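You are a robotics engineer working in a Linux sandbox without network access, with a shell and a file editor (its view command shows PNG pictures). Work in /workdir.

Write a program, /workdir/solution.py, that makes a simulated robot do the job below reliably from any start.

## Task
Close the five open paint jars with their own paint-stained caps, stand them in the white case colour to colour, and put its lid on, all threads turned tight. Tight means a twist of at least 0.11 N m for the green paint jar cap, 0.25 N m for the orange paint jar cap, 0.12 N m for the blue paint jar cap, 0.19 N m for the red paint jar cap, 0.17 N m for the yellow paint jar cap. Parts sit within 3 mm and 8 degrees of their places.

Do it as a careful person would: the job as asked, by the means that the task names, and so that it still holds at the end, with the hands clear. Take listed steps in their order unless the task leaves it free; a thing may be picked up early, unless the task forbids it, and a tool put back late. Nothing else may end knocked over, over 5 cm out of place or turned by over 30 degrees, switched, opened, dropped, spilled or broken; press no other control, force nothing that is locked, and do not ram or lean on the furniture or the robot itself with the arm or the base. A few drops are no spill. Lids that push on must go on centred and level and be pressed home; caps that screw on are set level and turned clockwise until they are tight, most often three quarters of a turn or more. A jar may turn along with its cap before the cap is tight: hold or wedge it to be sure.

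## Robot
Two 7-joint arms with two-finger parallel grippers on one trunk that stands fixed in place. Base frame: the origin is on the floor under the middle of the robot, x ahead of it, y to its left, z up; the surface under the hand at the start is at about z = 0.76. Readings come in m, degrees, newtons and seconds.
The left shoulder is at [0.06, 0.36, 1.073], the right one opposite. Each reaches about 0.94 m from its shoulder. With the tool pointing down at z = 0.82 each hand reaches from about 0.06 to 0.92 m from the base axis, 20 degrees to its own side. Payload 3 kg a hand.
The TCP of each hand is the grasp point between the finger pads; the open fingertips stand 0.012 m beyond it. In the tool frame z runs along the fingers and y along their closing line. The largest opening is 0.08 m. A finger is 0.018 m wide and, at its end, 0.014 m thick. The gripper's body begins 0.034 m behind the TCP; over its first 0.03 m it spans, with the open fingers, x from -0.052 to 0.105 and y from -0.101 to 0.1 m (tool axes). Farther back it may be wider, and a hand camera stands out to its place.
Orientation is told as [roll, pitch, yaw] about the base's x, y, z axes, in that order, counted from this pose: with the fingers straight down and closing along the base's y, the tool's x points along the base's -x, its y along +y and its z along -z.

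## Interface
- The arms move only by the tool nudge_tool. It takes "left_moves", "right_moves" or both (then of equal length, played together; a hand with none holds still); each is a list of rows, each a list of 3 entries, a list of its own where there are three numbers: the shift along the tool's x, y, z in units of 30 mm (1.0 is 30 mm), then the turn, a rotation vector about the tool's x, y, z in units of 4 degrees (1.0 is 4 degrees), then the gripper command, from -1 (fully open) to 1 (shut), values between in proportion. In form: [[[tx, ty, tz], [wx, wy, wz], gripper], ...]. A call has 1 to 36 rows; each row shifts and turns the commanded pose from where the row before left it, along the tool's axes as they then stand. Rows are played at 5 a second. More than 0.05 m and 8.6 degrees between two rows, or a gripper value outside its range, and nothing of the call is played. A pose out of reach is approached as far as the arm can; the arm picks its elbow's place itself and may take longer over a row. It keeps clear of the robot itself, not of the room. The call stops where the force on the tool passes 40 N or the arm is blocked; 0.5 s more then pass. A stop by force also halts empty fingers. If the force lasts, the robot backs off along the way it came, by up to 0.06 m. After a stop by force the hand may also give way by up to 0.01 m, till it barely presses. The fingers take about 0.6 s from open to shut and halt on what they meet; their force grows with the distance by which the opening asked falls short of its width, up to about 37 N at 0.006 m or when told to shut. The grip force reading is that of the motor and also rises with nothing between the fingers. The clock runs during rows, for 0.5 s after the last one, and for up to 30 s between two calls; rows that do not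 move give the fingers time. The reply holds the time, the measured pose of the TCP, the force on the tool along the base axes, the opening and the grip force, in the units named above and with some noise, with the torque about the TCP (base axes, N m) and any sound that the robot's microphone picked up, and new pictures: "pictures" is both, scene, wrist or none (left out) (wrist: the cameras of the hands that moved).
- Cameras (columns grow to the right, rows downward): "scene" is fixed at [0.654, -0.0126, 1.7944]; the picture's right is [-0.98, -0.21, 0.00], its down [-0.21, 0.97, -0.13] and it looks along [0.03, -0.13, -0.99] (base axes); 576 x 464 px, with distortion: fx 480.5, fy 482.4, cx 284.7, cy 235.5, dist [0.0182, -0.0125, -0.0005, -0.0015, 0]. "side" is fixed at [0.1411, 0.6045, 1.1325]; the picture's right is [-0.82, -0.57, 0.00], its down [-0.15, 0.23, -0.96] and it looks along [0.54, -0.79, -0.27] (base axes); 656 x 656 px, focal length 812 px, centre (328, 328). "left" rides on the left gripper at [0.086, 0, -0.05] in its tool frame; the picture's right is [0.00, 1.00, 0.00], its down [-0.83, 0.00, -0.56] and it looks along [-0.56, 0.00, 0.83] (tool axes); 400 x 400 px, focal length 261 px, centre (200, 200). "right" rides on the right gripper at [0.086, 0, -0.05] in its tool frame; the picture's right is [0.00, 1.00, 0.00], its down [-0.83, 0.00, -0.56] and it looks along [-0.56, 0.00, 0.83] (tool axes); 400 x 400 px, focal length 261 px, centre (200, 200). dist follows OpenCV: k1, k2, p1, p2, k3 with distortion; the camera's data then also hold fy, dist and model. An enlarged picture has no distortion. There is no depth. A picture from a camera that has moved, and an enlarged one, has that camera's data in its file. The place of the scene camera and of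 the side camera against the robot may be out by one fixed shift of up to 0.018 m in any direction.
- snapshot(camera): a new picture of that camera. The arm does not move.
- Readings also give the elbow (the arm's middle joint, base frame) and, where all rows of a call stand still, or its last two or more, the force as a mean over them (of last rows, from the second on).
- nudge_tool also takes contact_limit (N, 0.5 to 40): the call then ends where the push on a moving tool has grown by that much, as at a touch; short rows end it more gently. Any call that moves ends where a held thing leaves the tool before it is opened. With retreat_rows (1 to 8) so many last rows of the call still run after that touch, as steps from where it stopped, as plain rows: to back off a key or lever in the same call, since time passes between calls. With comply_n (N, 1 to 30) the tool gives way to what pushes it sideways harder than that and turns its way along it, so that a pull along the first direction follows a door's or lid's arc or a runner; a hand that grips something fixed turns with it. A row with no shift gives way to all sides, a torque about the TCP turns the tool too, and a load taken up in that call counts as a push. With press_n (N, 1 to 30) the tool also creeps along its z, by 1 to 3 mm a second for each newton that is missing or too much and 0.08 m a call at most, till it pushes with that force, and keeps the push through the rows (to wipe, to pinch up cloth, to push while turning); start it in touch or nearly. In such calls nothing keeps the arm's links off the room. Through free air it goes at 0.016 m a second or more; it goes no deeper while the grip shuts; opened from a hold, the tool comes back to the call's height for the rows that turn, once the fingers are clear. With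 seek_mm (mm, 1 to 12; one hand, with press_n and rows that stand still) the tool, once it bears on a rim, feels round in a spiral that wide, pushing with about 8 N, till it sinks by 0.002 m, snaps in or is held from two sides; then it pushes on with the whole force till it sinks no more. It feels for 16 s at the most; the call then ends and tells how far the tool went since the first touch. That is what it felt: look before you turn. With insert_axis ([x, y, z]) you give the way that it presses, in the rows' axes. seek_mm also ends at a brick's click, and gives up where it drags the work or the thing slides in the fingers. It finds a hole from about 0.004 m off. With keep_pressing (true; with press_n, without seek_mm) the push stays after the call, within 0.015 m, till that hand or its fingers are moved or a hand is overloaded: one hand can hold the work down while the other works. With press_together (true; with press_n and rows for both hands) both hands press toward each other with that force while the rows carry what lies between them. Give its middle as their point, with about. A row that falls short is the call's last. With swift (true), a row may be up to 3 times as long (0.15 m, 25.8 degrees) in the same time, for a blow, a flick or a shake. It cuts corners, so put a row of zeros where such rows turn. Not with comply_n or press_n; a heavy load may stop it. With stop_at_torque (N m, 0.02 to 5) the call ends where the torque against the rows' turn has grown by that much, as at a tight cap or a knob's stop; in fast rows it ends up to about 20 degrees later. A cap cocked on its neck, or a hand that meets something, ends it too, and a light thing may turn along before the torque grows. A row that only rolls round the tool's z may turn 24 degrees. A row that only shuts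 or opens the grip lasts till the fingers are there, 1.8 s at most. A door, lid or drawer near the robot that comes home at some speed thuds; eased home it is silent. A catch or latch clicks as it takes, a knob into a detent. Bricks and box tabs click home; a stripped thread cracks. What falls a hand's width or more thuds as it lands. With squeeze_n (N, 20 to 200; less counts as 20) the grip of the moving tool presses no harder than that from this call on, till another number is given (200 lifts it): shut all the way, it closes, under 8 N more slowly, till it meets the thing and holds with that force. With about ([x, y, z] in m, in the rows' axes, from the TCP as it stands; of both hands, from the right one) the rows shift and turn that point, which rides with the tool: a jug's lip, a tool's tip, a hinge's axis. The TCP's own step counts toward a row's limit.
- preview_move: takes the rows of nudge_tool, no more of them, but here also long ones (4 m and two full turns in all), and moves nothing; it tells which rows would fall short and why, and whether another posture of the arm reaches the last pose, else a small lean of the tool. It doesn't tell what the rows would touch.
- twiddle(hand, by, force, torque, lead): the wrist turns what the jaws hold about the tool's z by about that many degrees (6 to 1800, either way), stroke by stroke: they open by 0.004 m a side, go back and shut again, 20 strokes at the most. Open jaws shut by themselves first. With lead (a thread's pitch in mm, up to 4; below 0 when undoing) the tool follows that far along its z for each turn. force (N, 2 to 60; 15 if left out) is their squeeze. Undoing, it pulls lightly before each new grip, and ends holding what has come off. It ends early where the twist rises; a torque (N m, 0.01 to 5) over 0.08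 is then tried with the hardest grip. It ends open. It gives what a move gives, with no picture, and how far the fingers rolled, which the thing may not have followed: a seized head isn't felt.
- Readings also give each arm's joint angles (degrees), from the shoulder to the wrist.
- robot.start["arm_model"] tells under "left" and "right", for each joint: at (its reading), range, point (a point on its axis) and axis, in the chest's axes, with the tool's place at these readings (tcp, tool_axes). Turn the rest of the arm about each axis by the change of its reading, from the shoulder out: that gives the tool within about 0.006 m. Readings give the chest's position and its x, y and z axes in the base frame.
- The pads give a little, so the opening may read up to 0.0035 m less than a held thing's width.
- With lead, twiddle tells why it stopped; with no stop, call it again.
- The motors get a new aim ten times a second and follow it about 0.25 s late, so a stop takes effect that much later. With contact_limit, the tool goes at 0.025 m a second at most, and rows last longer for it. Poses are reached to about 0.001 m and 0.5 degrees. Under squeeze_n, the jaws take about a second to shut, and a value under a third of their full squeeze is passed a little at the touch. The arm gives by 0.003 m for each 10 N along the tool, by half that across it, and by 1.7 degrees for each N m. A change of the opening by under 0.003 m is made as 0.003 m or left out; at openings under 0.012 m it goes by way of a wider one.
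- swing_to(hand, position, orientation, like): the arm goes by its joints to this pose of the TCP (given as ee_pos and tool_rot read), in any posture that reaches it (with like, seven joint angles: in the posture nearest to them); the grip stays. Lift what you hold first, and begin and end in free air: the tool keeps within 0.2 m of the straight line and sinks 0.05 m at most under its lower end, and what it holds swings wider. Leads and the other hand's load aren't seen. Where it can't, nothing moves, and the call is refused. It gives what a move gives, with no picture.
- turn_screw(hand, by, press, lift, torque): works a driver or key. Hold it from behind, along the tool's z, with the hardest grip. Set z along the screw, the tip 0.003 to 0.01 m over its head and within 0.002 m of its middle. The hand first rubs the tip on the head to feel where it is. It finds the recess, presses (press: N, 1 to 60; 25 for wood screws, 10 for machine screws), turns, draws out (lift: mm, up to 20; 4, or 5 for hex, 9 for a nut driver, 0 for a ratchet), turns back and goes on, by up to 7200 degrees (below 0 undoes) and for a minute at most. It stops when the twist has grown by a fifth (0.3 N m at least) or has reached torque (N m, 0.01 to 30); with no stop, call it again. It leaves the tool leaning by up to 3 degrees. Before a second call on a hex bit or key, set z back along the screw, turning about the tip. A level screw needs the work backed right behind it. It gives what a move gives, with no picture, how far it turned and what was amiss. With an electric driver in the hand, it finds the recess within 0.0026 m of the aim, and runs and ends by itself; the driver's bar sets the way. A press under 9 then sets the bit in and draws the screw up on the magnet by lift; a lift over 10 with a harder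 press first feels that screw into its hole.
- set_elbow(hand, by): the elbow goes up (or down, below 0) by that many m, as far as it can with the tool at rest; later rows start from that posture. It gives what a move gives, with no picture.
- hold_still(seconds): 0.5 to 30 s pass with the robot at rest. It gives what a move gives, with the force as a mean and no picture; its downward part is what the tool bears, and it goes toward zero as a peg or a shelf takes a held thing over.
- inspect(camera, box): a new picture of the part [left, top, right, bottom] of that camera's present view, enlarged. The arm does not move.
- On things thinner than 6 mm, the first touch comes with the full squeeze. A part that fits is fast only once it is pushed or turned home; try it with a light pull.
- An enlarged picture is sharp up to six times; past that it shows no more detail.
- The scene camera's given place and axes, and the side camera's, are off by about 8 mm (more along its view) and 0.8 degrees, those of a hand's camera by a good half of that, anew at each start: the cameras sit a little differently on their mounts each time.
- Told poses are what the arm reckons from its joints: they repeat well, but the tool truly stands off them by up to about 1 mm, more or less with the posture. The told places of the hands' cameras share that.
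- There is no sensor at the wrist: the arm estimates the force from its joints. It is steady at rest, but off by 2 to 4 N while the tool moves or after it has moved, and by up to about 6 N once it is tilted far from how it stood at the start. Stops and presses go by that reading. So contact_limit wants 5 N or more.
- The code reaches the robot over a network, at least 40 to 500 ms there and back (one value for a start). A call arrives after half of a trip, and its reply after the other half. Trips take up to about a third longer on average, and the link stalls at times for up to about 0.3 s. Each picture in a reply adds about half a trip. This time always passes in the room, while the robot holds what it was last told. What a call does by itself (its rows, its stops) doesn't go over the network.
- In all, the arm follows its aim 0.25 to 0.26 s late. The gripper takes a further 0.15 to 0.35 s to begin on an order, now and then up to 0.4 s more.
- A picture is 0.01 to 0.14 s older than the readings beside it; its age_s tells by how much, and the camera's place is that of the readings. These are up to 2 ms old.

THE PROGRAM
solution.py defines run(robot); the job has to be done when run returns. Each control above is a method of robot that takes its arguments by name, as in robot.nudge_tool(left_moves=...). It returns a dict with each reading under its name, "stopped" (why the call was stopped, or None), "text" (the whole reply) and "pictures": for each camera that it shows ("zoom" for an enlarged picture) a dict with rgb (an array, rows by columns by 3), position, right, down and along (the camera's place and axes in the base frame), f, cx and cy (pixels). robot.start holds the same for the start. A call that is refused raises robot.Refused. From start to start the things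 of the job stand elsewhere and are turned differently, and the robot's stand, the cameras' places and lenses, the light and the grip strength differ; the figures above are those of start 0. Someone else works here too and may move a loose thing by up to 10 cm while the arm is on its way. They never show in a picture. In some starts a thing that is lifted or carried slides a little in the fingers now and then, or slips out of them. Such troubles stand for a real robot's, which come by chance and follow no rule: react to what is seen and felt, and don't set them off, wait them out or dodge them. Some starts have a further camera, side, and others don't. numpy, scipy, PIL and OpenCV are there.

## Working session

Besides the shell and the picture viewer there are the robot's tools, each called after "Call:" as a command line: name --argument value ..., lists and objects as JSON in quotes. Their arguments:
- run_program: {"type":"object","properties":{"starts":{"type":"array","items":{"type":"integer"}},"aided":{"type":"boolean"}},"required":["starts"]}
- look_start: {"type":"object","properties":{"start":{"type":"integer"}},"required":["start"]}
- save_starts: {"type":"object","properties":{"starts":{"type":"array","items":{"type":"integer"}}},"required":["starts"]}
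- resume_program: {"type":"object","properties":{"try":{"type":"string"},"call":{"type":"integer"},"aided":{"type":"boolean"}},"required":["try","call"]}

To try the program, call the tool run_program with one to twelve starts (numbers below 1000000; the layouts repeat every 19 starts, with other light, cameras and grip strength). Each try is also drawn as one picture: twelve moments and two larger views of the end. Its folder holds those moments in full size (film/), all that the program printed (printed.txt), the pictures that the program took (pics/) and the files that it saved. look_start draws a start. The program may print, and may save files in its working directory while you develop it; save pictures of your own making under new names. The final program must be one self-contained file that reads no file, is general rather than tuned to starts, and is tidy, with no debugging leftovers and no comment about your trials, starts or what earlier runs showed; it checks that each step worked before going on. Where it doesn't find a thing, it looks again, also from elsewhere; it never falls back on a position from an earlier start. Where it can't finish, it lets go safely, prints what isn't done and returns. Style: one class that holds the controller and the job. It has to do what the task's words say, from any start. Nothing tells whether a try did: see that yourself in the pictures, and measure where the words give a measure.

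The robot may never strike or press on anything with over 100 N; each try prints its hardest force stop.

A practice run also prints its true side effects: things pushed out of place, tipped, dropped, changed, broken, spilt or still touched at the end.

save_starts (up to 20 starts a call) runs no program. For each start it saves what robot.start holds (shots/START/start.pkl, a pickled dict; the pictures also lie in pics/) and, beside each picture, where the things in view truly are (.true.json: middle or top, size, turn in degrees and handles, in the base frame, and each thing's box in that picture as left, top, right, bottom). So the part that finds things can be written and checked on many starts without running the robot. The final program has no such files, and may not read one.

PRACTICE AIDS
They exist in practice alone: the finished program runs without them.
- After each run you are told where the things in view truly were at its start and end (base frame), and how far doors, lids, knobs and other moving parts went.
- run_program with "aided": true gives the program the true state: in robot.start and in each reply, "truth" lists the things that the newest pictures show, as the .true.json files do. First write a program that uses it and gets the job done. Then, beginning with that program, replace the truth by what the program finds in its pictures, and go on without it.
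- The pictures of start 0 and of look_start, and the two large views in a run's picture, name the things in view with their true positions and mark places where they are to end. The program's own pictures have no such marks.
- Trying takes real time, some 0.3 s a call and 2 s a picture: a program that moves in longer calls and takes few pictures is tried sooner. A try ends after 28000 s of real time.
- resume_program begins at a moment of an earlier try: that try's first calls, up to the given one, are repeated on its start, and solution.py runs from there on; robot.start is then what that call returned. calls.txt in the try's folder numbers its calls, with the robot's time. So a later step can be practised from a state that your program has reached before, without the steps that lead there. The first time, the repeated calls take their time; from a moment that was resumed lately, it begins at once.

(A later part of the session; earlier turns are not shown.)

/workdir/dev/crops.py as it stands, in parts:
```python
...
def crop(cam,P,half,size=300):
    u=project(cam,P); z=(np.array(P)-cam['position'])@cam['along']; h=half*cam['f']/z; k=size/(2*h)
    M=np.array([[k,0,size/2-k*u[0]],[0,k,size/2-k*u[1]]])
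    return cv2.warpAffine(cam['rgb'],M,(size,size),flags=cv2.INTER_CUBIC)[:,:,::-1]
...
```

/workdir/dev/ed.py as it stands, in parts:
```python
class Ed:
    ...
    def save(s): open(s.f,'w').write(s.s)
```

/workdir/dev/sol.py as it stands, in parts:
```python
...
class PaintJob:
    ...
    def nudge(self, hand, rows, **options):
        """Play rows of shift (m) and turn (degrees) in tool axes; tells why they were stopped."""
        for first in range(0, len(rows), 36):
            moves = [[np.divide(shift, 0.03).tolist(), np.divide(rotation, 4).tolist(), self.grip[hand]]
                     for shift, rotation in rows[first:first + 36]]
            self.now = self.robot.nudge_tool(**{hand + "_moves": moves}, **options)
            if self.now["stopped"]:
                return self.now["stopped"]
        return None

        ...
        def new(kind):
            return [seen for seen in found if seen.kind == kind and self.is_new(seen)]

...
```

Call:
run_program --starts '[30006,30007,30008,30009,30010,30011,30012,30013,30014,30015,30016,30017]'

```text
start 30006: the program ran to its end; ended at 1330 s after 705 calls; force stops 0; side effects: none; picture: runs/037_start30006/film.png
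truly, at the start (base frame, m): paint case middle [0.552, -0.063, 0.769], turned -87.0 degrees; red paint jar middle [0.615, -0.036, 0.779], turned -90.0 degrees; orange paint jar middle [0.615, -0.172, 0.779], turned -90.0 degrees; yellow paint jar middle [0.615, 0.032, 0.779], turned -90.0 degrees; green paint jar middle [0.615, 0.1, 0.779], turned -90.0 degrees; blue paint jar middle [0.626, -0.116, 0.779], turned -86.0 degrees; paint case lid middle [0.575, 0.168, 0.782], turned 178.0 degrees; red paint jar cap middle [0.808, -0.302, 0.766], turned -90.0 degrees; orange paint jar cap middle [0.834, -0.252, 0.766], turned -90.0 degrees; yellow paint jar cap middle [0.808, -0.235, 0.766], turned -90.0 degrees; green paint jar cap middle [0.838, -0.283, 0.766], turned -90.0 degrees; blue paint jar cap middle [0.887, -0.257, 0.766], turned -86.0 degrees; glue gun trigger middle [0.651, -0.332, 0.78], slid to -0.0 (shut 0.0, open 0.014); glue gun middle [0.666, -0.316, 0.782], turned 7.0 degrees; sponge middle [0.56, 0.34, 0.776]; glue gun stand middle [0.73, -0.335, 0.79], turned to 0.0 degrees (shut 0.0, open 80.0)
truly, at the end (base frame, m): paint case middle [0.552, -0.063, 0.769], turned -88.0 degrees; red paint jar middle [0.548, 0.014, 0.783], turned 102.0 degrees; orange paint jar middle [0.551, -0.024, 0.783], turned 35.0 degrees; yellow paint jar middle [0.553, -0.063, 0.783], turned 80.0 degrees; green paint jar middle [0.553, -0.102, 0.783], turned 44.0 degrees; blue paint jar middle [0.555, -0.14, 0.783], turned 94.0 degrees; paint case lid middle [0.553, -0.063, 0.788], turned 92.0 degrees; red paint jar cap middle [0.548, 0.014, 0.799], turned 71.0 degrees; orange paint jar cap middle [0.551, -0.024, 0.799], turned -82.0 degrees; yellow paint jar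 cap middle [0.553, -0.063, 0.799], turned 69.0 degrees; green paint jar cap middle [0.553, -0.102, 0.799], turned -47.0 degrees; blue paint jar cap middle [0.555, -0.14, 0.799], turned 8.0 degrees; sponge middle [0.56, 0.34, 0.776]; sanding block middle [0.565, 0.52, 0.775], turned -96.0 degrees; glue gun middle [0.666, -0.316, 0.782], turned 7.0 degrees; glue gun trigger middle [0.651, -0.332, 0.78], slid to -0.0 (shut 0.0, open 0.014)
truly, parts that move: glue gun trigger slides from 0 (shut) to 14 (open) mm: -0 at the start, -0 to -0 on the way, -0 at the end; glue gun stand turns from 0 (shut) to 80 (open) degrees: 0 at the start, 0 to 0 on the way, 0 at the end; rear axle turns from 0 (shut) to 360 (open) degrees: 0 at the start, 0 to 0 on the way, 0 at the end; steel box lid turns from 0 (shut) to 105 (open) degrees: -0 at the start, -0 to -0 on the way, -0 at the end
290 s: the yellow cap did not go onto its jar
Done: the jars are closed tight, in the case and under the lid.

start 30007: the program ran to its end; ended at 1184 s after 607 calls; force stops 0; side effects: none; picture: runs/037_start30007/film.png
truly, at the start (base frame, m): paint case middle [0.503, -0.165, 0.769], turned -70.0 degrees; red paint jar middle [0.615, -0.136, 0.779], turned -90.0 degrees; orange paint jar middle [0.615, -0.272, 0.779], turned -90.0 degrees; yellow paint jar middle [0.615, -0.068, 0.779], turned -90.0 degrees; green paint jar middle [0.615, 0.0, 0.779], turned -90.0 degrees; blue paint jar middle [0.615, -0.204, 0.779], turned -90.0 degrees; paint case lid middle [0.551, 0.06, 0.782], turned -87.0 degrees; red paint jar cap middle [0.808, -0.402, 0.766], turned -90.0 degrees; orange paint jar cap middle [0.834, -0.352, 0.766], turned -90.0 degrees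; yellow paint jar cap middle [0.808, -0.335, 0.766], turned -90.0 degrees; green paint jar cap middle [0.838, -0.383, 0.766], turned -90.0 degrees; blue paint jar cap middle [0.865, -0.364, 0.766], turned -90.0 degrees; sponge middle [0.56, 0.24, 0.776]; wooden plaque middle [0.68, 0.245, 0.766], turned -86.0 degrees; glue gun trigger middle [0.651, -0.432, 0.78], slid to -0.0 (shut 0.0, open 0.014); glue gun middle [0.667, -0.416, 0.782], turned 7.0 degrees
truly, at the end (base frame, m): paint case middle [0.504, -0.167, 0.769], turned -70.0 degrees; red paint jar middle [0.477, -0.096, 0.783], turned 72.0 degrees; orange paint jar middle [0.491, -0.131, 0.783], turned 90.0 degrees; yellow paint jar middle [0.504, -0.167, 0.783], turned 73.0 degrees; green paint jar middle [0.518, -0.203, 0.783], turned 131.0 degrees; blue paint jar middle [0.531, -0.239, 0.783], turned 86.0 degrees; paint case lid middle [0.504, -0.167, 0.788], turned -69.0 degrees; red paint jar cap middle [0.477, -0.096, 0.799], turned 50.0 degrees; orange paint jar cap middle [0.491, -0.131, 0.799], turned 170.0 degrees; yellow paint jar cap middle [0.504, -0.167, 0.799], turned -40.0 degrees; green paint jar cap middle [0.518, -0.203, 0.799], turned 119.0 degrees; blue paint jar cap middle [0.531, -0.239, 0.799], turned -2.0 degrees; sanding block middle [0.565, 0.42, 0.775], turned -96.0 degrees; sponge middle [0.56, 0.24, 0.776]; glue gun trigger middle [0.651, -0.432, 0.78], slid to -0.0 (shut 0.0, open 0.014); glue gun middle [0.667, -0.416, 0.782], turned 7.0 degrees
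truly, parts that move: glue gun trigger slides from 0 (shut) to 14 (open) mm: -0 at the start, -0 to -0 on the way, -0 at the end; glue gun stand turns from 0 (shut) to 80 (open) degrees: 0 at the start, 0 to 0 on the way, 0 at the end; steel box lid turns from 0 (shut) to 105 (open) degrees: -0 at the start, -0 to -0 on the way, -0 at the end
1072 s: the paint lid is not where it was
Done: the jars are closed tight, in the case and under the lid.

start 30008: the program ran to its end; ended at 1100 s after 555 calls; force stops 0; side effects: none; picture: runs/037_start30008/film.png
truly, at the start (base frame, m): paint case middle [0.465, -0.12, 0.769], turned -76.0 degrees; red paint jar middle [0.565, -0.086, 0.779], turned -90.0 degrees; orange paint jar middle [0.565, -0.222, 0.779], turned -90.0 degrees; yellow paint jar middle [0.565, -0.018, 0.779], turned -90.0 degrees; green paint jar middle [0.565, 0.05, 0.779], turned -90.0 degrees; blue paint jar middle [0.565, -0.154, 0.779], turned -90.0 degrees; paint case lid middle [0.473, 0.114, 0.782], turned -92.0 degrees; red paint jar cap middle [0.758, -0.352, 0.766], turned -90.0 degrees; orange paint jar cap middle [0.784, -0.302, 0.766], turned -90.0 degrees; yellow paint jar cap middle [0.758, -0.285, 0.766], turned -90.0 degrees; green paint jar cap middle [0.788, -0.333, 0.766], turned -90.0 degrees; blue paint jar cap middle [0.815, -0.314, 0.766], turned -90.0 degrees; glue gun trigger middle [0.601, -0.382, 0.78], slid to -0.0 (shut 0.0, open 0.014); glue gun middle [0.616, -0.366, 0.782], turned 7.0 degrees; glue gun stand middle [0.68, -0.385, 0.79], turned to 0.0 degrees (shut 0.0, open 80.0); mixing cup middle [0.76, 0.24, 0.776], turned -90.0 degrees
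truly, at the end (base frame, m): paint case middle [0.465, -0.12, 0.769], turned -76.0 degrees; red paint jar middle [0.447, -0.046, 0.783], turned 60.0 degrees; orange paint jar middle [0.456, -0.083, 0.783], turned 73.0 degrees; yellow paint jar middle [0.466, -0.119, 0.783], turned 105.0 degrees; green paint jar middle [0.474, -0.157, 0.783], turned 82.0 degrees; blue paint jar middle [0.485, -0.193, 0.783], turned 58.0 degrees; paint case lid middle [0.466, -0.12, 0.788], turned -76.0 degrees; red paint jar cap middle [0.447, -0.046, 0.799], turned -80.0 degrees; orange paint jar cap middle [0.456, -0.083, 0.799], turned -21.0 degrees; yellow paint jar cap middle [0.466, -0.119, 0.799], turned -11.0 degrees; green paint jar cap middle [0.474, -0.157, 0.799], turned -60.0 degrees; blue paint jar cap middle [0.485, -0.193, 0.799], turned -110.0 degrees; sponge middle [0.51, 0.29, 0.776]; sanding block middle [0.515, 0.47, 0.775], turned -96.0 degrees; glue gun middle [0.616, -0.366, 0.782], turned 7.0 degrees; glue gun trigger middle [0.601, -0.382, 0.78], slid to -0.0 (shut 0.0, open 0.014)
truly, parts that move: glue gun trigger slides from 0 (shut) to 14 (open) mm: -0 at the start, -0 to -0 on the way, -0 at the end; glue gun stand turns from 0 (shut) to 80 (open) degrees: 0 at the start, 0 to 0 on the way, 0 at the end; rear axle turns from 0 (shut) to 360 (open) degrees: 0 at the start, 0 to 0 on the way, 0 at the end; steel box lid turns from 0 (shut) to 105 (open) degrees: -0 at the start, -0 to -0 on the way, -0 at the end
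Done: the jars are closed tight, in the case and under the lid.

start 30009: the program ran to its end; ended at 1041 s after 578 calls; force stops 0; side effects: none; picture: runs/037_start30009/film.png
truly, at the start (base frame, m): paint case middle [0.482, -0.094, 0.769], turned 77.0 degrees; red paint jar middle [0.565, -0.036, 0.779], turned -90.0 degrees; orange paint jar middle [0.565, -0.172, 0.779], turned -90.0 degrees; yellow paint jar middle [0.565, 0.032, 0.779], turned -90.0 degrees; green paint jar middle [0.565, 0.1, 0.779], turned -90.0 degrees; blue paint jar middle [0.566, -0.121, 0.779], turned -84.0 degrees; paint case lid middle [0.457, 0.16, 0.782], turned -77.0 degrees; red paint jar cap middle [0.758, -0.302, 0.766], turned -90.0 degrees; orange paint jar cap middle [0.784, -0.252, 0.766], turned -90.0 degrees; yellow paint jar cap middle [0.758, -0.235, 0.766], turned -90.0 degrees; green paint jar cap middle [0.788, -0.283, 0.766], turned -90.0 degrees; blue paint jar cap middle [0.83, -0.256, 0.766], turned -84.0 degrees; glue gun middle [0.616, -0.316, 0.782], turned 7.0 degrees; glue gun trigger middle [0.601, -0.332, 0.78], slid to -0.0 (shut 0.0, open 0.014); glue gun stand middle [0.68, -0.335, 0.79], turned to 0.0 degrees (shut 0.0, open 80.0); clay saucer middle [0.701, -0.356, 0.767], turned -90.0 degrees
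truly, at the end (base frame, m): paint case middle [0.483, -0.095, 0.769], turned 77.0 degrees; red paint jar middle [0.466, -0.168, 0.783], turned -4.0 degrees; orange paint jar middle [0.475, -0.132, 0.783], turned 55.0 degrees; yellow paint jar middle [0.484, -0.095, 0.783], turned 25.0 degrees; green paint jar middle [0.492, -0.057, 0.783], turned 21.0 degrees; blue paint jar middle [0.501, -0.021, 0.783], turned 47.0 degrees; paint case lid middle [0.484, -0.094, 0.788], turned -103.0 degrees; red paint jar cap middle [0.466, -0.168, 0.799], turned -140.0 degrees; orange paint jar cap middle [0.475, -0.132, 0.799], turned -75.0 degrees; yellow paint jar cap middle [0.484, -0.095, 0.799], turned -46.0 degrees; green paint jar cap middle [0.492, -0.057, 0.799], turned -107.0 degrees; blue paint jar cap middle [0.501, -0.021, 0.799], turned -139.0 degrees; sponge middle [0.51, 0.34, 0.776]; glue gun middle [0.616, -0.316, 0.782], turned 7.0 degrees; glue gun trigger middle [0.601, -0.332, 0.78], slid to -0.0 (shut 0.0, open 0.014); wooden plaque middle [0.63, 0.345, 0.766], turned -86.0 degrees
truly, parts that move: glue gun trigger slides from 0 (shut) to 14 (open) mm: -0 at the start, -0 to -0 on the way, -0 at the end; glue gun stand turns from 0 (shut) to 80 (open) degrees: 0 at the start, 0 to 0 on the way, 0 at the end; rear axle turns from 0 (shut) to 360 (open) degrees: 0 at the start, 0 to 0 on the way, 0 at the end; steel box lid turns from 0 (shut) to 105 (open) degrees: -0 at the start, -0 to -0 on the way, -0 at the end
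Done: the jars are closed tight, in the case and under the lid.

start 30010: the program ran to its end; ended at 1139 s after 607 calls; force stops 0; side effects: none; picture: runs/037_start30010/film.png
truly, at the start (base frame, m): paint case middle [0.573, -0.211, 0.769], turned -111.0 degrees; red paint jar middle [0.665, -0.136, 0.779], turned -90.0 degrees; orange paint jar middle [0.665, -0.272, 0.779], turned -90.0 degrees; yellow paint jar middle [0.665, -0.068, 0.779], turned -90.0 degrees; green paint jar middle [0.665, 0.0, 0.779], turned -90.0 degrees; blue paint jar middle [0.666, -0.207, 0.779], turned -87.0 degrees; paint case lid middle [0.554, 0.012, 0.782], turned -90.0 degrees; red paint jar cap middle [0.858, -0.402, 0.766], turned -90.0 degrees; orange paint jar cap middle [0.884, -0.352, 0.766], turned -90.0 degrees; yellow paint jar cap middle [0.858, -0.335, 0.766], turned -90.0 degrees; green paint jar cap middle [0.888, -0.383, 0.766], turned -90.0 degrees; blue paint jar cap middle [0.924, -0.352, 0.766], turned -87.0 degrees; sponge middle [0.61, 0.24, 0.776]; wooden plaque middle [0.73, 0.245, 0.766], turned -86.0 degrees; glue gun trigger middle [0.701, -0.432, 0.78], slid to -0.0 (shut 0.0, open 0.014); glue gun middle [0.717, -0.416, 0.782], turned 7.0 degrees
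truly, at the end (base frame, m): paint case middle [0.575, -0.209, 0.769], turned -110.0 degrees; red paint jar middle [0.601, -0.138, 0.783], turned -18.0 degrees; orange paint jar middle [0.589, -0.173, 0.783], turned 1.0 degrees; yellow paint jar middle [0.575, -0.208, 0.783], turned 26.0 degrees; green paint jar middle [0.563, -0.244, 0.783], turned 17.0 degrees; blue paint jar middle [0.549, -0.28, 0.783], turned 37.0 degrees; paint case lid middle [0.575, -0.209, 0.788], turned -110.0 degrees; red paint jar cap middle [0.601, -0.138, 0.799], turned -44.0 degrees; orange paint jar cap middle [0.589, -0.173, 0.799], turned -111.0 degrees; yellow paint jar cap middle [0.575, -0.208, 0.799], turned -54.0 degrees; green paint jar cap middle [0.563, -0.244, 0.799], turned -22.0 degrees; blue paint jar cap middle [0.549, -0.28, 0.799], turned -24.0 degrees; sanding block middle [0.615, 0.42, 0.775], turned -96.0 degrees; sponge middle [0.61, 0.24, 0.776]; glue gun trigger middle [0.701, -0.432, 0.78], slid to -0.0 (shut 0.0, open 0.014); glue gun middle [0.717, -0.416, 0.782], turned 7.0 degrees
truly, parts that move: glue gun trigger slides from 0 (shut) to 14 (open) mm: -0 at the start, -0 to -0 on the way, -0 at the end; glue gun stand turns from 0 (shut) to 80 (open) degrees: 0 at the start, 0 to 0 on the way, 0 at the end; steel box lid turns from 0 (shut) to 105 (open) degrees: -0 at the start, -0 to -0 on the way, -0 at the end; rear axle turns from 0 (shut) to 360 (open) degrees: 0 at the start, 0 to 0 on the way, 0 at the end
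651 s: the left hand met something beside the orange jar
Done: the jars are closed tight, in the case and under the lid.

start 30011: the program ran to its end; ended at 1330 s after 694 calls; force stops 2, the hardest at 89 N; side effects: none; picture: runs/037_start30011/film.png
truly, at the start (base frame, m): paint case middle [0.471, -0.098, 0.769], turned -101.0 degrees; red paint jar middle [0.565, -0.036, 0.779], turned -90.0 degrees; orange paint jar middle [0.565, -0.172, 0.779], turned -90.0 degrees; yellow paint jar middle [0.565, 0.032, 0.779], turned -90.0 degrees; green paint jar middle [0.565, 0.1, 0.779], turned -90.0 degrees; blue paint jar middle [0.565, -0.104, 0.779], turned -90.0 degrees; paint case lid middle [0.491, 0.162, 0.782], turned -80.0 degrees; red paint jar cap middle [0.758, -0.302, 0.766], turned -90.0 degrees; orange paint jar cap middle [0.784, -0.252, 0.766], turned -90.0 degrees; yellow paint jar cap middle [0.758, -0.235, 0.766], turned -90.0 degrees; green paint jar cap middle [0.788, -0.283, 0.766], turned -90.0 degrees; blue paint jar cap middle [0.815, -0.264, 0.766], turned -90.0 degrees; sponge middle [0.51, 0.34, 0.776]; glue gun trigger middle [0.601, -0.332, 0.78], slid to -0.0 (shut 0.0, open 0.014); glue gun middle [0.616, -0.316, 0.782], turned 7.0 degrees; glue gun stand middle [0.68, -0.335, 0.79], turned to 0.0 degrees (shut 0.0, open 80.0)
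truly, at the end (base frame, m): paint case middle [0.473, -0.098, 0.769], turned -100.0 degrees; red paint jar middle [0.486, -0.023, 0.783], turned 32.0 degrees; orange paint jar middle [0.48, -0.06, 0.783], turned 36.0 degrees; yellow paint jar middle [0.473, -0.097, 0.783], turned 30.0 degrees; green paint jar middle [0.466, -0.134, 0.783], turned 121.0 degrees; blue paint jar middle [0.46, -0.172, 0.783], turned 30.0 degrees; paint case lid middle [0.473, -0.098, 0.788], turned -100.0 degrees; red paint jar cap middle [0.486, -0.023, 0.799], turned -104.0 degrees; orange paint jar cap middle [0.48, -0.06, 0.799], turned -105.0 degrees; yellow paint jar cap middle [0.473, -0.097, 0.799], turned -39.0 degrees; green paint jar cap middle [0.466, -0.134, 0.799], turned -5.0 degrees; blue paint jar cap middle [0.46, -0.172, 0.799], turned -45.0 degrees; sponge middle [0.51, 0.34, 0.776]; glue gun middle [0.616, -0.316, 0.782], turned 7.0 degrees; glue gun trigger middle [0.601, -0.332, 0.78], slid to -0.0 (shut 0.0, open 0.014); sanding block middle [0.515, 0.52, 0.775], turned -96.0 degrees
truly, parts that move: glue gun trigger slides from 0 (shut) to 14 (open) mm: -0 at the start, -0 to -0 on the way, -0 at the end; glue gun stand turns from 0 (shut) to 80 (open) degrees: 0 at the start, 0 to 0 on the way, 0 at the end; rear axle turns from 0 (shut) to 360 (open) degrees: 0 at the start, 0 to 0 on the way, 0 at the end; steel box lid turns from 0 (shut) to 105 (open) degrees: -0 at the start, -0 to -0 on the way, -0 at the end
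524 s: the left hand was stopped: stopped in row 4 (left hand): the force on the tool passed its limit at 73 N (the readings are from after the stop); the commanded pose is now the measured one
604 s: the left hand was stopped: stopped in row 4 (left hand): the force on the tool passed its limit at 89 N (the readings are from after the stop); the commanded pose is now the measured one
1206 s: the paint lid is not where it was
Done: the jars are closed tight, in the case and under the lid.

start 30012: the program ran to its end; ended at 1056 s after 555 calls; force stops 0; side effects: none; picture: runs/037_start30012/film.png
truly, at the start (base frame, m): paint case middle [0.457, -0.131, 0.769], turned -85.0 degrees; red paint jar middle [0.565, -0.086, 0.779], turned -90.0 degrees; orange paint jar middle [0.565, -0.222, 0.779], turned -90.0 degrees; yellow paint jar middle [0.565, -0.018, 0.779], turned -90.0 degrees; green paint jar middle [0.565, 0.05, 0.779], turned -90.0 degrees; blue paint jar middle [0.565, -0.154, 0.779], turned -90.0 degrees; paint case lid middle [0.47, 0.112, 0.782], turned -104.0 degrees; red paint jar cap middle [0.758, -0.352, 0.766], turned -90.0 degrees; orange paint jar cap middle [0.784, -0.302, 0.766], turned -90.0 degrees; yellow paint jar cap middle [0.758, -0.285, 0.766], turned -90.0 degrees; green paint jar cap middle [0.788, -0.333, 0.766], turned -90.0 degrees; blue paint jar cap middle [0.815, -0.314, 0.766], turned -90.0 degrees; glue gun trigger middle [0.601, -0.382, 0.78], slid to -0.0 (shut 0.0, open 0.014); glue gun middle [0.617, -0.366, 0.782], turned 7.0 degrees; glue gun stand middle [0.68, -0.385, 0.79], turned to 0.0 degrees (shut 0.0, open 80.0); mixing cup middle [0.76, 0.24, 0.776], turned -90.0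 degrees
truly, at the end (base frame, m): paint case middle [0.457, -0.131, 0.769], turned -85.0 degrees; red paint jar middle [0.451, -0.055, 0.783], turned 51.0 degrees; orange paint jar middle [0.454, -0.093, 0.783], turned 73.0 degrees; yellow paint jar middle [0.456, -0.131, 0.783], turned 55.0 degrees; green paint jar middle [0.46, -0.17, 0.783], turned 51.0 degrees; blue paint jar middle [0.463, -0.208, 0.783], turned 48.0 degrees; paint case lid middle [0.457, -0.132, 0.788], turned -86.0 degrees; red paint jar cap middle [0.451, -0.055, 0.799], turned -90.0 degrees; orange paint jar cap middle [0.454, -0.093, 0.799], turned -21.0 degrees; yellow paint jar cap middle [0.456, -0.131, 0.799], turned -61.0 degrees; green paint jar cap middle [0.46, -0.17, 0.799], turned -91.0 degrees; blue paint jar cap middle [0.463, -0.208, 0.799], turned -121.0 degrees; sponge middle [0.51, 0.29, 0.776]; sanding block middle [0.515, 0.47, 0.775], turned -96.0 degrees; glue gun middle [0.617, -0.366, 0.782], turned 7.0 degrees; glue gun trigger middle [0.601, -0.382, 0.78], slid to -0.0 (shut 0.0, open 0.014)
truly, parts that move: glue gun trigger slides from 0 (shut) to 14 (open) mm: -0 at the start, -0 to -0 on the way, -0 at the end; glue gun stand turns from 0 (shut) to 80 (open) degrees: 0 at the start, 0 to 0 on the way, 0 at the end; rear axle turns from 0 (shut) to 360 (open) degrees: 0 at the start, 0 to 0 on the way, 0 at the end; steel box lid turns from 0 (shut) to 105 (open) degrees: -0 at the start, -0 to -0 on the way, -0 at the end
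Done: the jars are closed tight, in the case and under the lid.

start 30013: the program ran to its end; ended at 1054 s after 615 calls; force stops 0; side effects: none; picture: runs/037_start30013/film.png
truly, at the start (base frame, m): paint case middle [0.453, -0.094, 0.769], turned -107.0 degrees; red paint jar middle [0.565, -0.036, 0.779], turned -90.0 degrees; orange paint jar middle [0.565, -0.172, 0.779], turned -90.0 degrees; yellow paint jar middle [0.565, 0.032, 0.779], turned -90.0 degrees; green paint jar middle [0.565, 0.1, 0.779], turned -90.0 degrees; blue paint jar middle [0.565, -0.104, 0.779], turned -90.0 degrees; paint case lid middle [0.451, 0.139, 0.782], turned -75.0 degrees; red paint jar cap middle [0.758, -0.302, 0.766], turned -90.0 degrees; orange paint jar cap middle [0.784, -0.252, 0.766], turned -90.0 degrees; yellow paint jar cap middle [0.758, -0.235, 0.766], turned -90.0 degrees; green paint jar cap middle [0.788, -0.283, 0.766], turned -90.0 degrees; blue paint jar cap middle [0.815, -0.264, 0.766], turned -90.0 degrees; glue gun trigger middle [0.601, -0.332, 0.78], slid to -0.0 (shut 0.0, open 0.014); glue gun middle [0.616, -0.316, 0.782], turned 7.0 degrees; glue gun stand middle [0.68, -0.335, 0.79], turned to 0.0 degrees (shut 0.0, open 80.0); wooden plaque middle [0.63, 0.345, 0.766], turned -86.0 degrees
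truly, at the end (base frame, m): paint case middle [0.453, -0.094, 0.769], turned -107.0 degrees; red paint jar middle [0.474, -0.021, 0.783], turned 24.0 degrees; orange paint jar middle [0.464, -0.057, 0.783], turned 37.0 degrees; yellow paint jar middle [0.453, -0.093, 0.783], turned 31.0 degrees; green paint jar middle [0.441, -0.131, 0.783], turned 22.0 degrees; blue paint jar middle [0.43, -0.166, 0.783], turned 22.0 degrees; paint case lid middle [0.453, -0.094, 0.788], turned -107.0 degrees; red paint jar cap middle [0.474, -0.021, 0.799], turned -112.0 degrees; orange paint jar cap middle [0.464, -0.057, 0.799], turned -52.0 degrees; yellow paint jar cap middle [0.453, -0.093, 0.799], turned -81.0 degrees; green paint jar cap middle [0.441, -0.131, 0.799], turned -105.0 degrees; blue paint jar cap middle [0.43, -0.166, 0.799], turned -142.0 degrees; sponge middle [0.51, 0.34, 0.776]; glue gun middle [0.616, -0.316, 0.782], turned 7.0 degrees; glue gun trigger middle [0.601, -0.332, 0.78], slid to -0.0 (shut 0.0, open 0.014); sanding block middle [0.515, 0.52, 0.775], turned -96.0 degrees
truly, parts that move: glue gun trigger slides from 0 (shut) to 14 (open) mm: -0 at the start, -0 to -0 on the way, -0 at the end; glue gun stand turns from 0 (shut) to 80 (open) degrees: 0 at the start, 0 to 0 on the way, 0 at the end; rear axle turns from 0 (shut) to 360 (open) degrees: 0 at the start, 0 to 0 on the way, 0 at the end; steel box lid turns from 0 (shut) to 105 (open) degrees: -0 at the start, -0 to -0 on the way, -0 at the end
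Done: the jars are closed tight, in the case and under the lid.

start 30014: the program ran to its end; ended at 1199 s after 568 calls; force stops 0; side effects: none; picture: runs/037_start30014/film.png
truly, at the start (base frame, m): paint case middle [0.459, -0.055, 0.769], turned -99.0 degrees; red paint jar middle [0.565, 0.014, 0.779], turned -90.0 degrees; orange paint jar middle [0.565, -0.122, 0.779], turned -90.0 degrees; yellow paint jar middle [0.565, 0.082, 0.779], turned -90.0 degrees; green paint jar middle [0.565, 0.15, 0.779], turned -90.0 degrees; blue paint jar middle [0.578, -0.047, 0.779], turned -89.0 degrees; paint case lid middle [0.461, 0.217, 0.782], turned -85.0 degrees; red paint jar cap middle [0.758, -0.252, 0.766], turned -90.0 degrees; orange paint jar cap middle [0.784, -0.202, 0.766], turned -90.0 degrees; yellow paint jar cap middle [0.758, -0.185, 0.766], turned -90.0 degrees; green paint jar cap middle [0.788, -0.233, 0.766], turned -90.0 degrees; blue paint jar cap middle [0.83, -0.203, 0.766], turned -89.0 degrees; glue gun stand middle [0.68, -0.285, 0.79], turned to 0.0 degrees (shut 0.0, open 80.0); glue gun trigger middle [0.601, -0.282, 0.78], slid to -0.0 (shut 0.0, open 0.014); glue gun middle [0.616, -0.266, 0.782], turned 7.0 degrees; clay saucer middle [0.701, -0.306, 0.767], turned -90.0 degrees
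truly, at the end (base frame, m): paint case middle [0.459, -0.054, 0.769], turned -99.0 degrees; red paint jar middle [0.47, 0.022, 0.783], turned 28.0 degrees; orange paint jar middle [0.465, -0.016, 0.783], turned 47.0 degrees; yellow paint jar middle [0.459, -0.053, 0.783], turned 25.0 degrees; green paint jar middle [0.453, -0.091, 0.783], turned 21.0 degrees; blue paint jar middle [0.447, -0.129, 0.783], turned 30.0 degrees; paint case lid middle [0.459, -0.054, 0.788], turned -99.0 degrees; red paint jar cap middle [0.47, 0.022, 0.799], turned -104.0 degrees; orange paint jar cap middle [0.465, -0.016, 0.799], turned -78.0 degrees; yellow paint jar cap middle [0.459, -0.053, 0.799], turned -43.0 degrees; green paint jar cap middle [0.453, -0.091, 0.799], turned -103.0 degrees; blue paint jar cap middle [0.447, -0.129, 0.799], turned -133.0 degrees; sponge middle [0.51, 0.39, 0.776]; glue gun middle [0.616, -0.266, 0.782], turned 7.0 degrees; rear axle middle [0.558, -0.477, 0.772], turned to 0.0 degrees (shut 0.0, open 360.0); glue gun trigger middle [0.601, -0.282, 0.78], slid to -0.0 (shut 0.0, open 0.014)
truly, parts that move: glue gun stand turns from 0 (shut) to 80 (open) degrees: 0 at the start, 0 to 0 on the way, 0 at the end; glue gun trigger slides from 0 (shut) to 14 (open) mm: -0 at the start, -0 to -0 on the way, -0 at the end; rear axle turns from 0 (shut) to 360 (open) degrees: 0 at the start, 0 to 0 on the way, 0 at the end; steel box lid turns from 0 (shut) to 105 (open) degrees: -0 at the start, -0 to -0 on the way, -0 at the end
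Done: the jars are closed tight, in the case and under the lid.

start 30015: the program ran to its end; ended at 1119 s after 576 calls; force stops 0; side effects: none; picture: runs/037_start30015/film.png
truly, at the start (base frame, m): paint case middle [0.529, -0.092, 0.769], turned -94.0 degrees; red paint jar middle [0.615, -0.086, 0.779], turned -90.0 degrees; orange paint jar middle [0.615, -0.222, 0.779], turned -90.0 degrees; yellow paint jar middle [0.615, -0.018, 0.779], turned -90.0 degrees; green paint jar middle [0.615, 0.05, 0.779], turned -90.0 degrees; blue paint jar middle [0.638, -0.147, 0.779], turned -89.0 degrees; paint case lid middle [0.599, 0.165, 0.782], turned 176.0 degrees; red paint jar cap middle [0.808, -0.352, 0.766], turned -90.0 degrees; orange paint jar cap middle [0.834, -0.302, 0.766], turned -90.0 degrees; yellow paint jar cap middle [0.808, -0.285, 0.766], turned -90.0 degrees; green paint jar cap middle [0.838, -0.333, 0.766], turned -90.0 degrees; blue paint jar cap middle [0.89, -0.304, 0.766], turned -89.0 degrees; wooden plaque middle [0.68, 0.295, 0.766], turned -86.0 degrees; sponge middle [0.56, 0.29, 0.776]; mixing cup middle [0.81, 0.24, 0.776], turned -90.0 degrees; glue gun trigger middle [0.651, -0.382, 0.78], slid to -0.0 (shut 0.0, open 0.014)
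truly, at the end (base frame, m): paint case middle [0.532, -0.095, 0.769], turned -93.0 degrees; red paint jar middle [0.536, -0.019, 0.783], turned 37.0 degrees; orange paint jar middle [0.534, -0.057, 0.783], turned 69.0 degrees; yellow paint jar middle [0.533, -0.094, 0.783], turned 37.0 degrees; green paint jar middle [0.53, -0.133, 0.783], turned 48.0 degrees; blue paint jar middle [0.528, -0.171, 0.783], turned 47.0 degrees; paint case lid middle [0.532, -0.095, 0.788], turned 87.0 degrees; red paint jar cap middle [0.536, -0.019, 0.799], turned -98.0 degrees; orange paint jar cap middle [0.534, -0.057, 0.799], turned -83.0 degrees; yellow paint jar cap middle [0.533, -0.094, 0.799], turned -37.0 degrees; green paint jar cap middle [0.53, -0.133, 0.799], turned -85.0 degrees; blue paint jar cap middle [0.528, -0.171, 0.799], turned -38.0 degrees; sponge middle [0.56, 0.29, 0.776]; sanding block middle [0.565, 0.47, 0.775], turned -96.0 degrees; glue gun middle [0.666, -0.366, 0.782], turned 7.0 degrees; glue gun trigger middle [0.651, -0.382, 0.78], slid to -0.0 (shut 0.0, open 0.014)
truly, parts that move: glue gun trigger slides from 0 (shut) to 14 (open) mm: -0 at the start, -0 to -0 on the way, -0 at the end; glue gun stand turns from 0 (shut) to 80 (open) degrees: 0 at the start, 0 to 0 on the way, 0 at the end; steel box lid turns from 0 (shut) to 105 (open) degrees: -0 at the start, -0 to -0 on the way, -0 at the end; rear axle turns from 0 (shut) to 360 (open) degrees: 0 at the start, 0 to 0 on the way, 0 at the end
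Done: the jars are closed tight, in the case and under the lid.

start 30016: the program ran to its end; ended at 1454 s after 866 calls; force stops 0; side effects: none; picture: runs/037_start30016/film.png
truly, at the start (base frame, m): paint case middle [0.462, -0.072, 0.769], turned -118.0 degrees; red paint jar middle [0.565, -0.036, 0.779], turned -90.0 degrees; orange paint jar middle [0.565, -0.172, 0.779], turned -90.0 degrees; yellow paint jar middle [0.565, 0.032, 0.779], turned -90.0 degrees; green paint jar middle [0.565, 0.1, 0.779], turned -90.0 degrees; blue paint jar middle [0.565, -0.104, 0.779], turned -90.0 degrees; paint case lid middle [0.56, 0.195, 0.782], turned -179.0 degrees; red paint jar cap middle [0.758, -0.302, 0.766], turned -90.0 degrees; orange paint jar cap middle [0.784, -0.252, 0.766], turned -90.0 degrees; yellow paint jar cap middle [0.758, -0.235, 0.766], turned -90.0 degrees; green paint jar cap middle [0.788, -0.283, 0.766], turned -90.0 degrees; blue paint jar cap middle [0.815, -0.264, 0.766], turned -90.0 degrees; glue gun trigger middle [0.601, -0.332, 0.78], slid to -0.0 (shut 0.0, open 0.014); glue gun middle [0.616, -0.316, 0.782], turned 7.0 degrees; glue gun stand middle [0.68, -0.335, 0.79], turned to 0.0 degrees (shut 0.0, open 80.0); toy wheel middle [0.684, -0.138, 0.763], turned -90.0 degrees
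truly, at the end (base frame, m): paint case middle [0.462, -0.072, 0.769], turned -118.0 degrees; red paint jar middle [0.497, -0.006, 0.783], turned 9.0 degrees; orange paint jar middle [0.489, -0.052, 0.797], turned 21.0 degrees; yellow paint jar middle [0.462, -0.073, 0.783], turned 24.0 degrees; green paint jar middle [0.445, -0.107, 0.783], turned 14.0 degrees; blue paint jar middle [0.427, -0.141, 0.783], turned 14.0 degrees; paint case lid middle [0.56, 0.195, 0.782], turned -179.0 degrees; red paint jar cap middle [0.497, -0.006, 0.799], turned -32.0 degrees; orange paint jar cap middle [0.489, -0.052, 0.813], turned 117.0 degrees; yellow paint jar cap middle [0.462, -0.073, 0.799], turned -89.0 degrees; green paint jar cap middle [0.445, -0.107, 0.799], turned -109.0 degrees; blue paint jar cap middle [0.427, -0.141, 0.799], turned -153.0 degrees; sponge middle [0.51, 0.34, 0.776]; glue gun middle [0.616, -0.316, 0.782], turned 7.0 degrees; glue gun trigger middle [0.601, -0.332, 0.78], slid to -0.0 (shut 0.0, open 0.014); sanding block middle [0.515, 0.52, 0.775], turned -96.0 degrees
truly, parts that move: glue gun trigger slides from 0 (shut) to 14 (open) mm: -0 at the start, -0 to -0 on the way, -0 at the end; glue gun stand turns from 0 (shut) to 80 (open) degrees: 0 at the start, 0 to 0 on the way, 0 at the end; rear axle turns from 0 (shut) to 360 (open) degrees: 0 at the start, 0 to 0 on the way, 0 at the end; steel box lid turns from 0 (shut) to 105 (open) degrees: -0 at the start, -0 to -0 on the way, -0 at the end
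910 s: the right hand was stopped: stopped in row 7 (right hand): the held thing left the tool; the commanded pose is now the measured one
1057 s: the orange closed jar is not to be seen
1158 s: the orange closed jar is not where it was
1298 s: the orange closed jar is not to be seen
1311 s: the orange closed jar is not where it was
1445 s: the orange closed jar is not to be seen
Not done: the orange jar is not in the case; the lid is not on.

start 30017: the program ran to its end; ended at 1051 s after 577 calls; force stops 0; side effects: none; picture: runs/037_start30017/film.png
truly, at the start (base frame, m): paint case middle [0.508, -0.031, 0.769], turned -105.0 degrees; red paint jar middle [0.615, 0.014, 0.779], turned -90.0 degrees; orange paint jar middle [0.615, -0.122, 0.779], turned -90.0 degrees; yellow paint jar middle [0.615, 0.082, 0.779], turned -90.0 degrees; green paint jar middle [0.615, 0.15, 0.779], turned -90.0 degrees; blue paint jar middle [0.615, -0.054, 0.779], turned -90.0 degrees; paint case lid middle [0.622, 0.256, 0.782], turned -180.0 degrees; red paint jar cap middle [0.808, -0.252, 0.766], turned -90.0 degrees; orange paint jar cap middle [0.834, -0.202, 0.766], turned -90.0 degrees; yellow paint jar cap middle [0.808, -0.185, 0.766], turned -90.0 degrees; green paint jar cap middle [0.838, -0.233, 0.766], turned -90.0 degrees; blue paint jar cap middle [0.865, -0.214, 0.766], turned -90.0 degrees; sponge middle [0.56, 0.39, 0.776]; glue gun trigger middle [0.651, -0.282, 0.78], slid to -0.0 (shut 0.0, open 0.014); glue gun middle [0.667, -0.266, 0.782], turned 7.0 degrees; glue gun stand middle [0.73, -0.285, 0.79], turned to 0.0 degrees (shut 0.0, open 80.0)
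truly, at the end (base frame, m): paint case middle [0.508, -0.031, 0.769], turned -105.0 degrees; red paint jar middle [0.528, 0.042, 0.783], turned 25.0 degrees; orange paint jar middle [0.519, 0.005, 0.783], turned 58.0 degrees; yellow paint jar middle [0.507, -0.03, 0.783], turned 21.0 degrees; green paint jar middle [0.498, -0.069, 0.783], turned 17.0 degrees; blue paint jar middle [0.489, -0.105, 0.783], turned 21.0 degrees; paint case lid middle [0.509, -0.031, 0.788], turned -105.0 degrees; red paint jar cap middle [0.528, 0.042, 0.799], turned -103.0 degrees; orange paint jar cap middle [0.519, 0.005, 0.799], turned 11.0 degrees; yellow paint jar cap middle [0.507, -0.03, 0.799], turned -50.0 degrees; green paint jar cap middle [0.498, -0.069, 0.799], turned -110.0 degrees; blue paint jar cap middle [0.489, -0.105, 0.799], turned -50.0 degrees; sponge middle [0.56, 0.39, 0.776]; rear axle middle [0.608, -0.477, 0.772], turned to 0.0 degrees (shut 0.0, open 360.0); glue gun middle [0.667, -0.266, 0.782], turned 7.0 degrees; glue gun trigger middle [0.651, -0.282, 0.78], slid to -0.0 (shut 0.0, open 0.014)
truly, parts that move: glue gun trigger slides from 0 (shut) to 14 (open) mm: -0 at the start, -0 to -0 on the way, -0 at the end; glue gun stand turns from 0 (shut) to 80 (open) degrees: 0 at the start, 0 to 0 on the way, 0 at the end; rear axle turns from 0 (shut) to 360 (open) degrees: 0 at the start, 0 to 0 on the way, 0 at the end; steel box lid turns from 0 (shut) to 105 (open) degrees: -0 at the start, -0 to -0 on the way, -0 at the end
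Done: the jars are closed tight, in the case and under the lid.
```

```bash
cd /workdir/runs/037_start30011 && awk '$2>470 && $2<640' calls.txt | tr '\n' ';' | sed 's/nudge_tool/n/g; s/ s / /g'; echo; ls pics | wc -l; ls pics | sed -n '1,6p'; ls film; cat pics/$(ls pics | grep json | sed -n 100p) | head -c 700
```

```text
254 470.3 swing_to;255 471.8 n;256 474.4 n;257 475.7 n;258 476.8 n;259 480.9 n;260 481.8 n;261 482.8 n;262 486.3 n;263 487.2 n;264 487.4 inspect;265 488.6 n;266 492.9 n;267 494.9 n;268 498.2 n;269 499.2 n;270 499.4 inspect;271 499.9 inspect;272 501.0 n;273 503.5 n;274 508.9 n;275 515.4 n;276 516.3 n;277 516.6 inspect;278 517.9 n;279 522.9 swing_to;280 524.4 n;281 525.4 n;282 526.3 n;283 527.6 n;284 529.3 n;285 533.9 swing_to;286 537.1 n;287 539.9 n;288 541.0 n;289 542.1 n;290 546.2 n;291 547.2 n;292 548.5 n;293 552.1 n;294 553.1 n;295 553.3 inspect;296 553.6 inspect;297 553.9 inspect;298 554.3 inspect;299 561.3 inspect;300 563.5 n;301 564.4 n;302 564.6 inspect;303 568.8 n;304 569.7 n;305 571.0 n;306 576.4 n;307 577.3 n;308 577.5 inspect;309 578.9 n;310 581.4 n;311 583.2 n;312 588.6 n;313 595.1 n;314 596.0 n;315 596.2 inspect;316 597.3 n;317 602.0 swing_to;318 603.5 n;319 604.4 n;320 605.4 n;321 606.7 n;322 608.2 n;323 612.9 swing_to;324 616.0 n;325 618.5 n;326 619.6 n;327 620.8 n;328 624.9 n;329 625.8 n;330 626.7 n;331 629.0 swing_to;332 631.0 n;333 634.5 n;334 634.7 inspect;335 635.0 inspect;336 635.4 inspect;337 635.7 inspect;
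350
000_left.json
000_left.png
000_right.json
000_right.png
000_scene.json
000_scene.png
00_0s.png
01_50s.png
02_93s.png
03_147s.png
04_214s.png
05_311s.png
06_433s.png
07_602s.png
08_832s.png
09_973s.png
10_1138s.png
11_1330s.png
{"position": [0.5087, 0.1031, 1.1248], "right": [-0.0041, 1.0, 0.0009], "down": [0.9876, 0.004, 0.1571], "along": [0.1571, 0.0016, -0.9876], "f": 679.9, "cx": 59.2, "cy": 324.4, "age_s": 0.051}
```

View /workdir/runs/037_start30011/film.png

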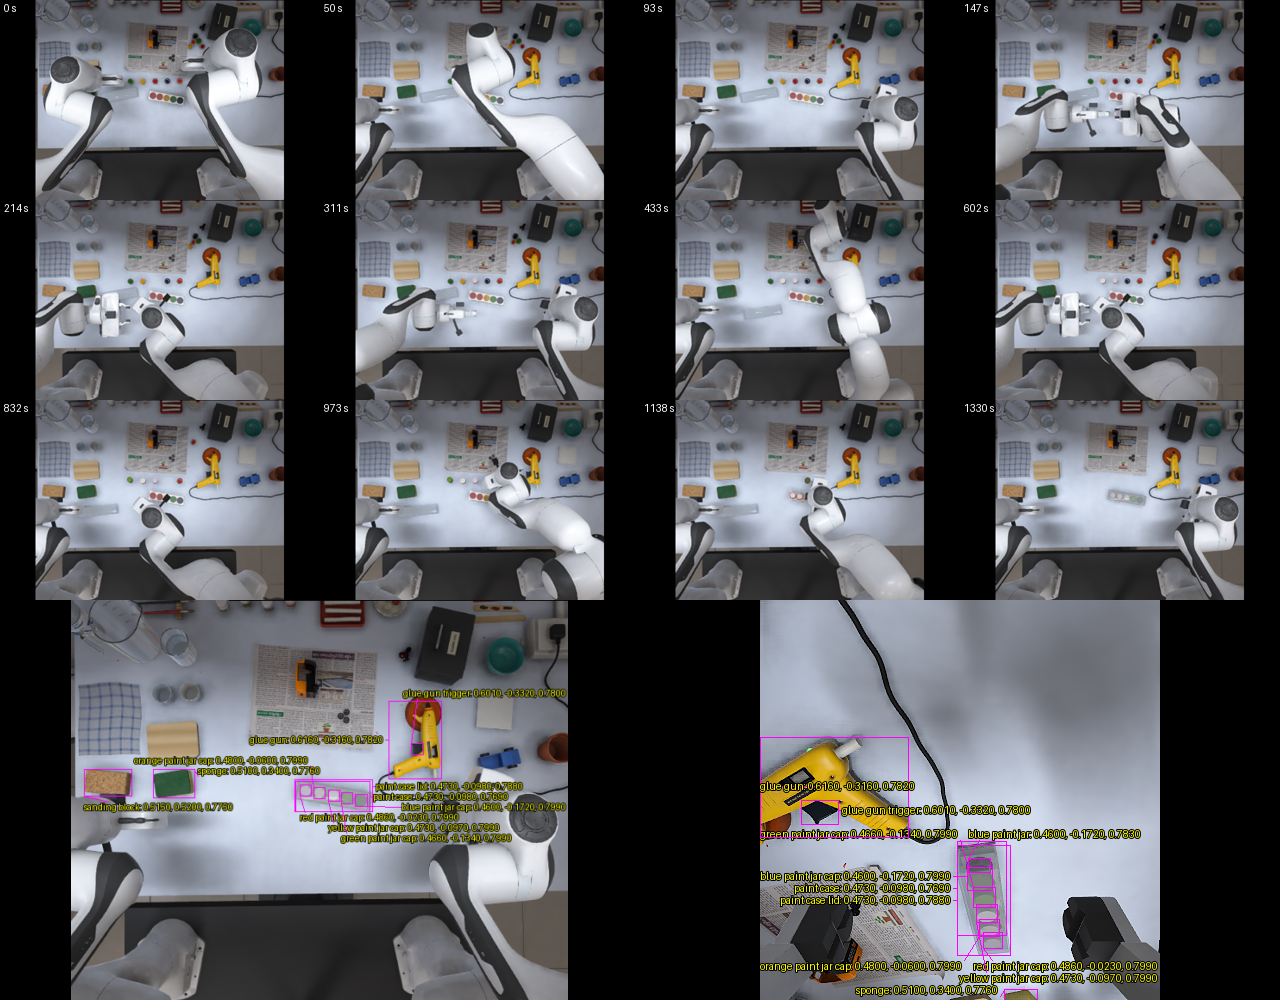

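```bash
cd /workdir && python - <<'E'
from PIL import Image
fs=['02_93s','03_147s','04_214s','05_311s','06_433s','07_602s']
ims=[Image.open(f'runs/037_start30011/film/{f}.png') for f in fs]
w,h=ims[0].size; print(w,h)
box=(int(w*.15),int(h*.36),int(w*.65),int(h*.74))
cs=[i.crop(box).resize((400,245)) for i in ims]
o=Image.new('RGB',(1200,490))
for k,c in enumerate(cs): o.paste(c,(k%3*400,k//3*245))
o.save('dev/v.png')
E
cat dev/drop.py
```

```text
640 400

# ---- practice harness: lets go of parts in mid-carry
_count = {}
def _slip(s, hand):
    L('HARNESS slip', hand, s.pose(hand)[0])
    for g in (-0.3, 1.0):
        s.now = s.robot.nudge_tool(**{hand + '_moves': [[[0, 0, 0], [0, 0, 0], g]]})
def _travel(s, hand, p, yaw, tilt=0, height=CRUISE):
    fs = [f.function for f in _insp.stack(0)[1:5] if f.function != 'w']
    key = next((k for k in ('turn_over', 'screw_on', 'tighten', 'stow', 'put_lid_on') if k in fs[:2]), None)
    if key and s.holds(hand):
        key += hand[0]
        _count[key] = _count.get(key, 0) + 1
        if (key, _count[key]) in _plan(s):
            a = s.pose(hand)[0]
            PaintJob.travel(s, hand, at(a + (p - a) * 0.6, max(height, a[2])), s.angles(hand)[0], s.angles(hand)[1], height)
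            _slip(s, hand)
    PaintJob.travel(s, hand, p, yaw, tilt, height)
def _plan(s):
    k = int(abs(s.robot.start['right_ee_pos'][0]) * 1e4) % 2
    return [[('turn_overr', 1), ('turn_overl', 2), ('screw_onr', 3), ('stowr', 3), ('put_lid_onl', 1)],
            [('turn_overr', 2), ('screw_onr', 1), ('tightenr', 5), ('put_lid_onl', 1)]][k]
Dbg.travel = _travel
```

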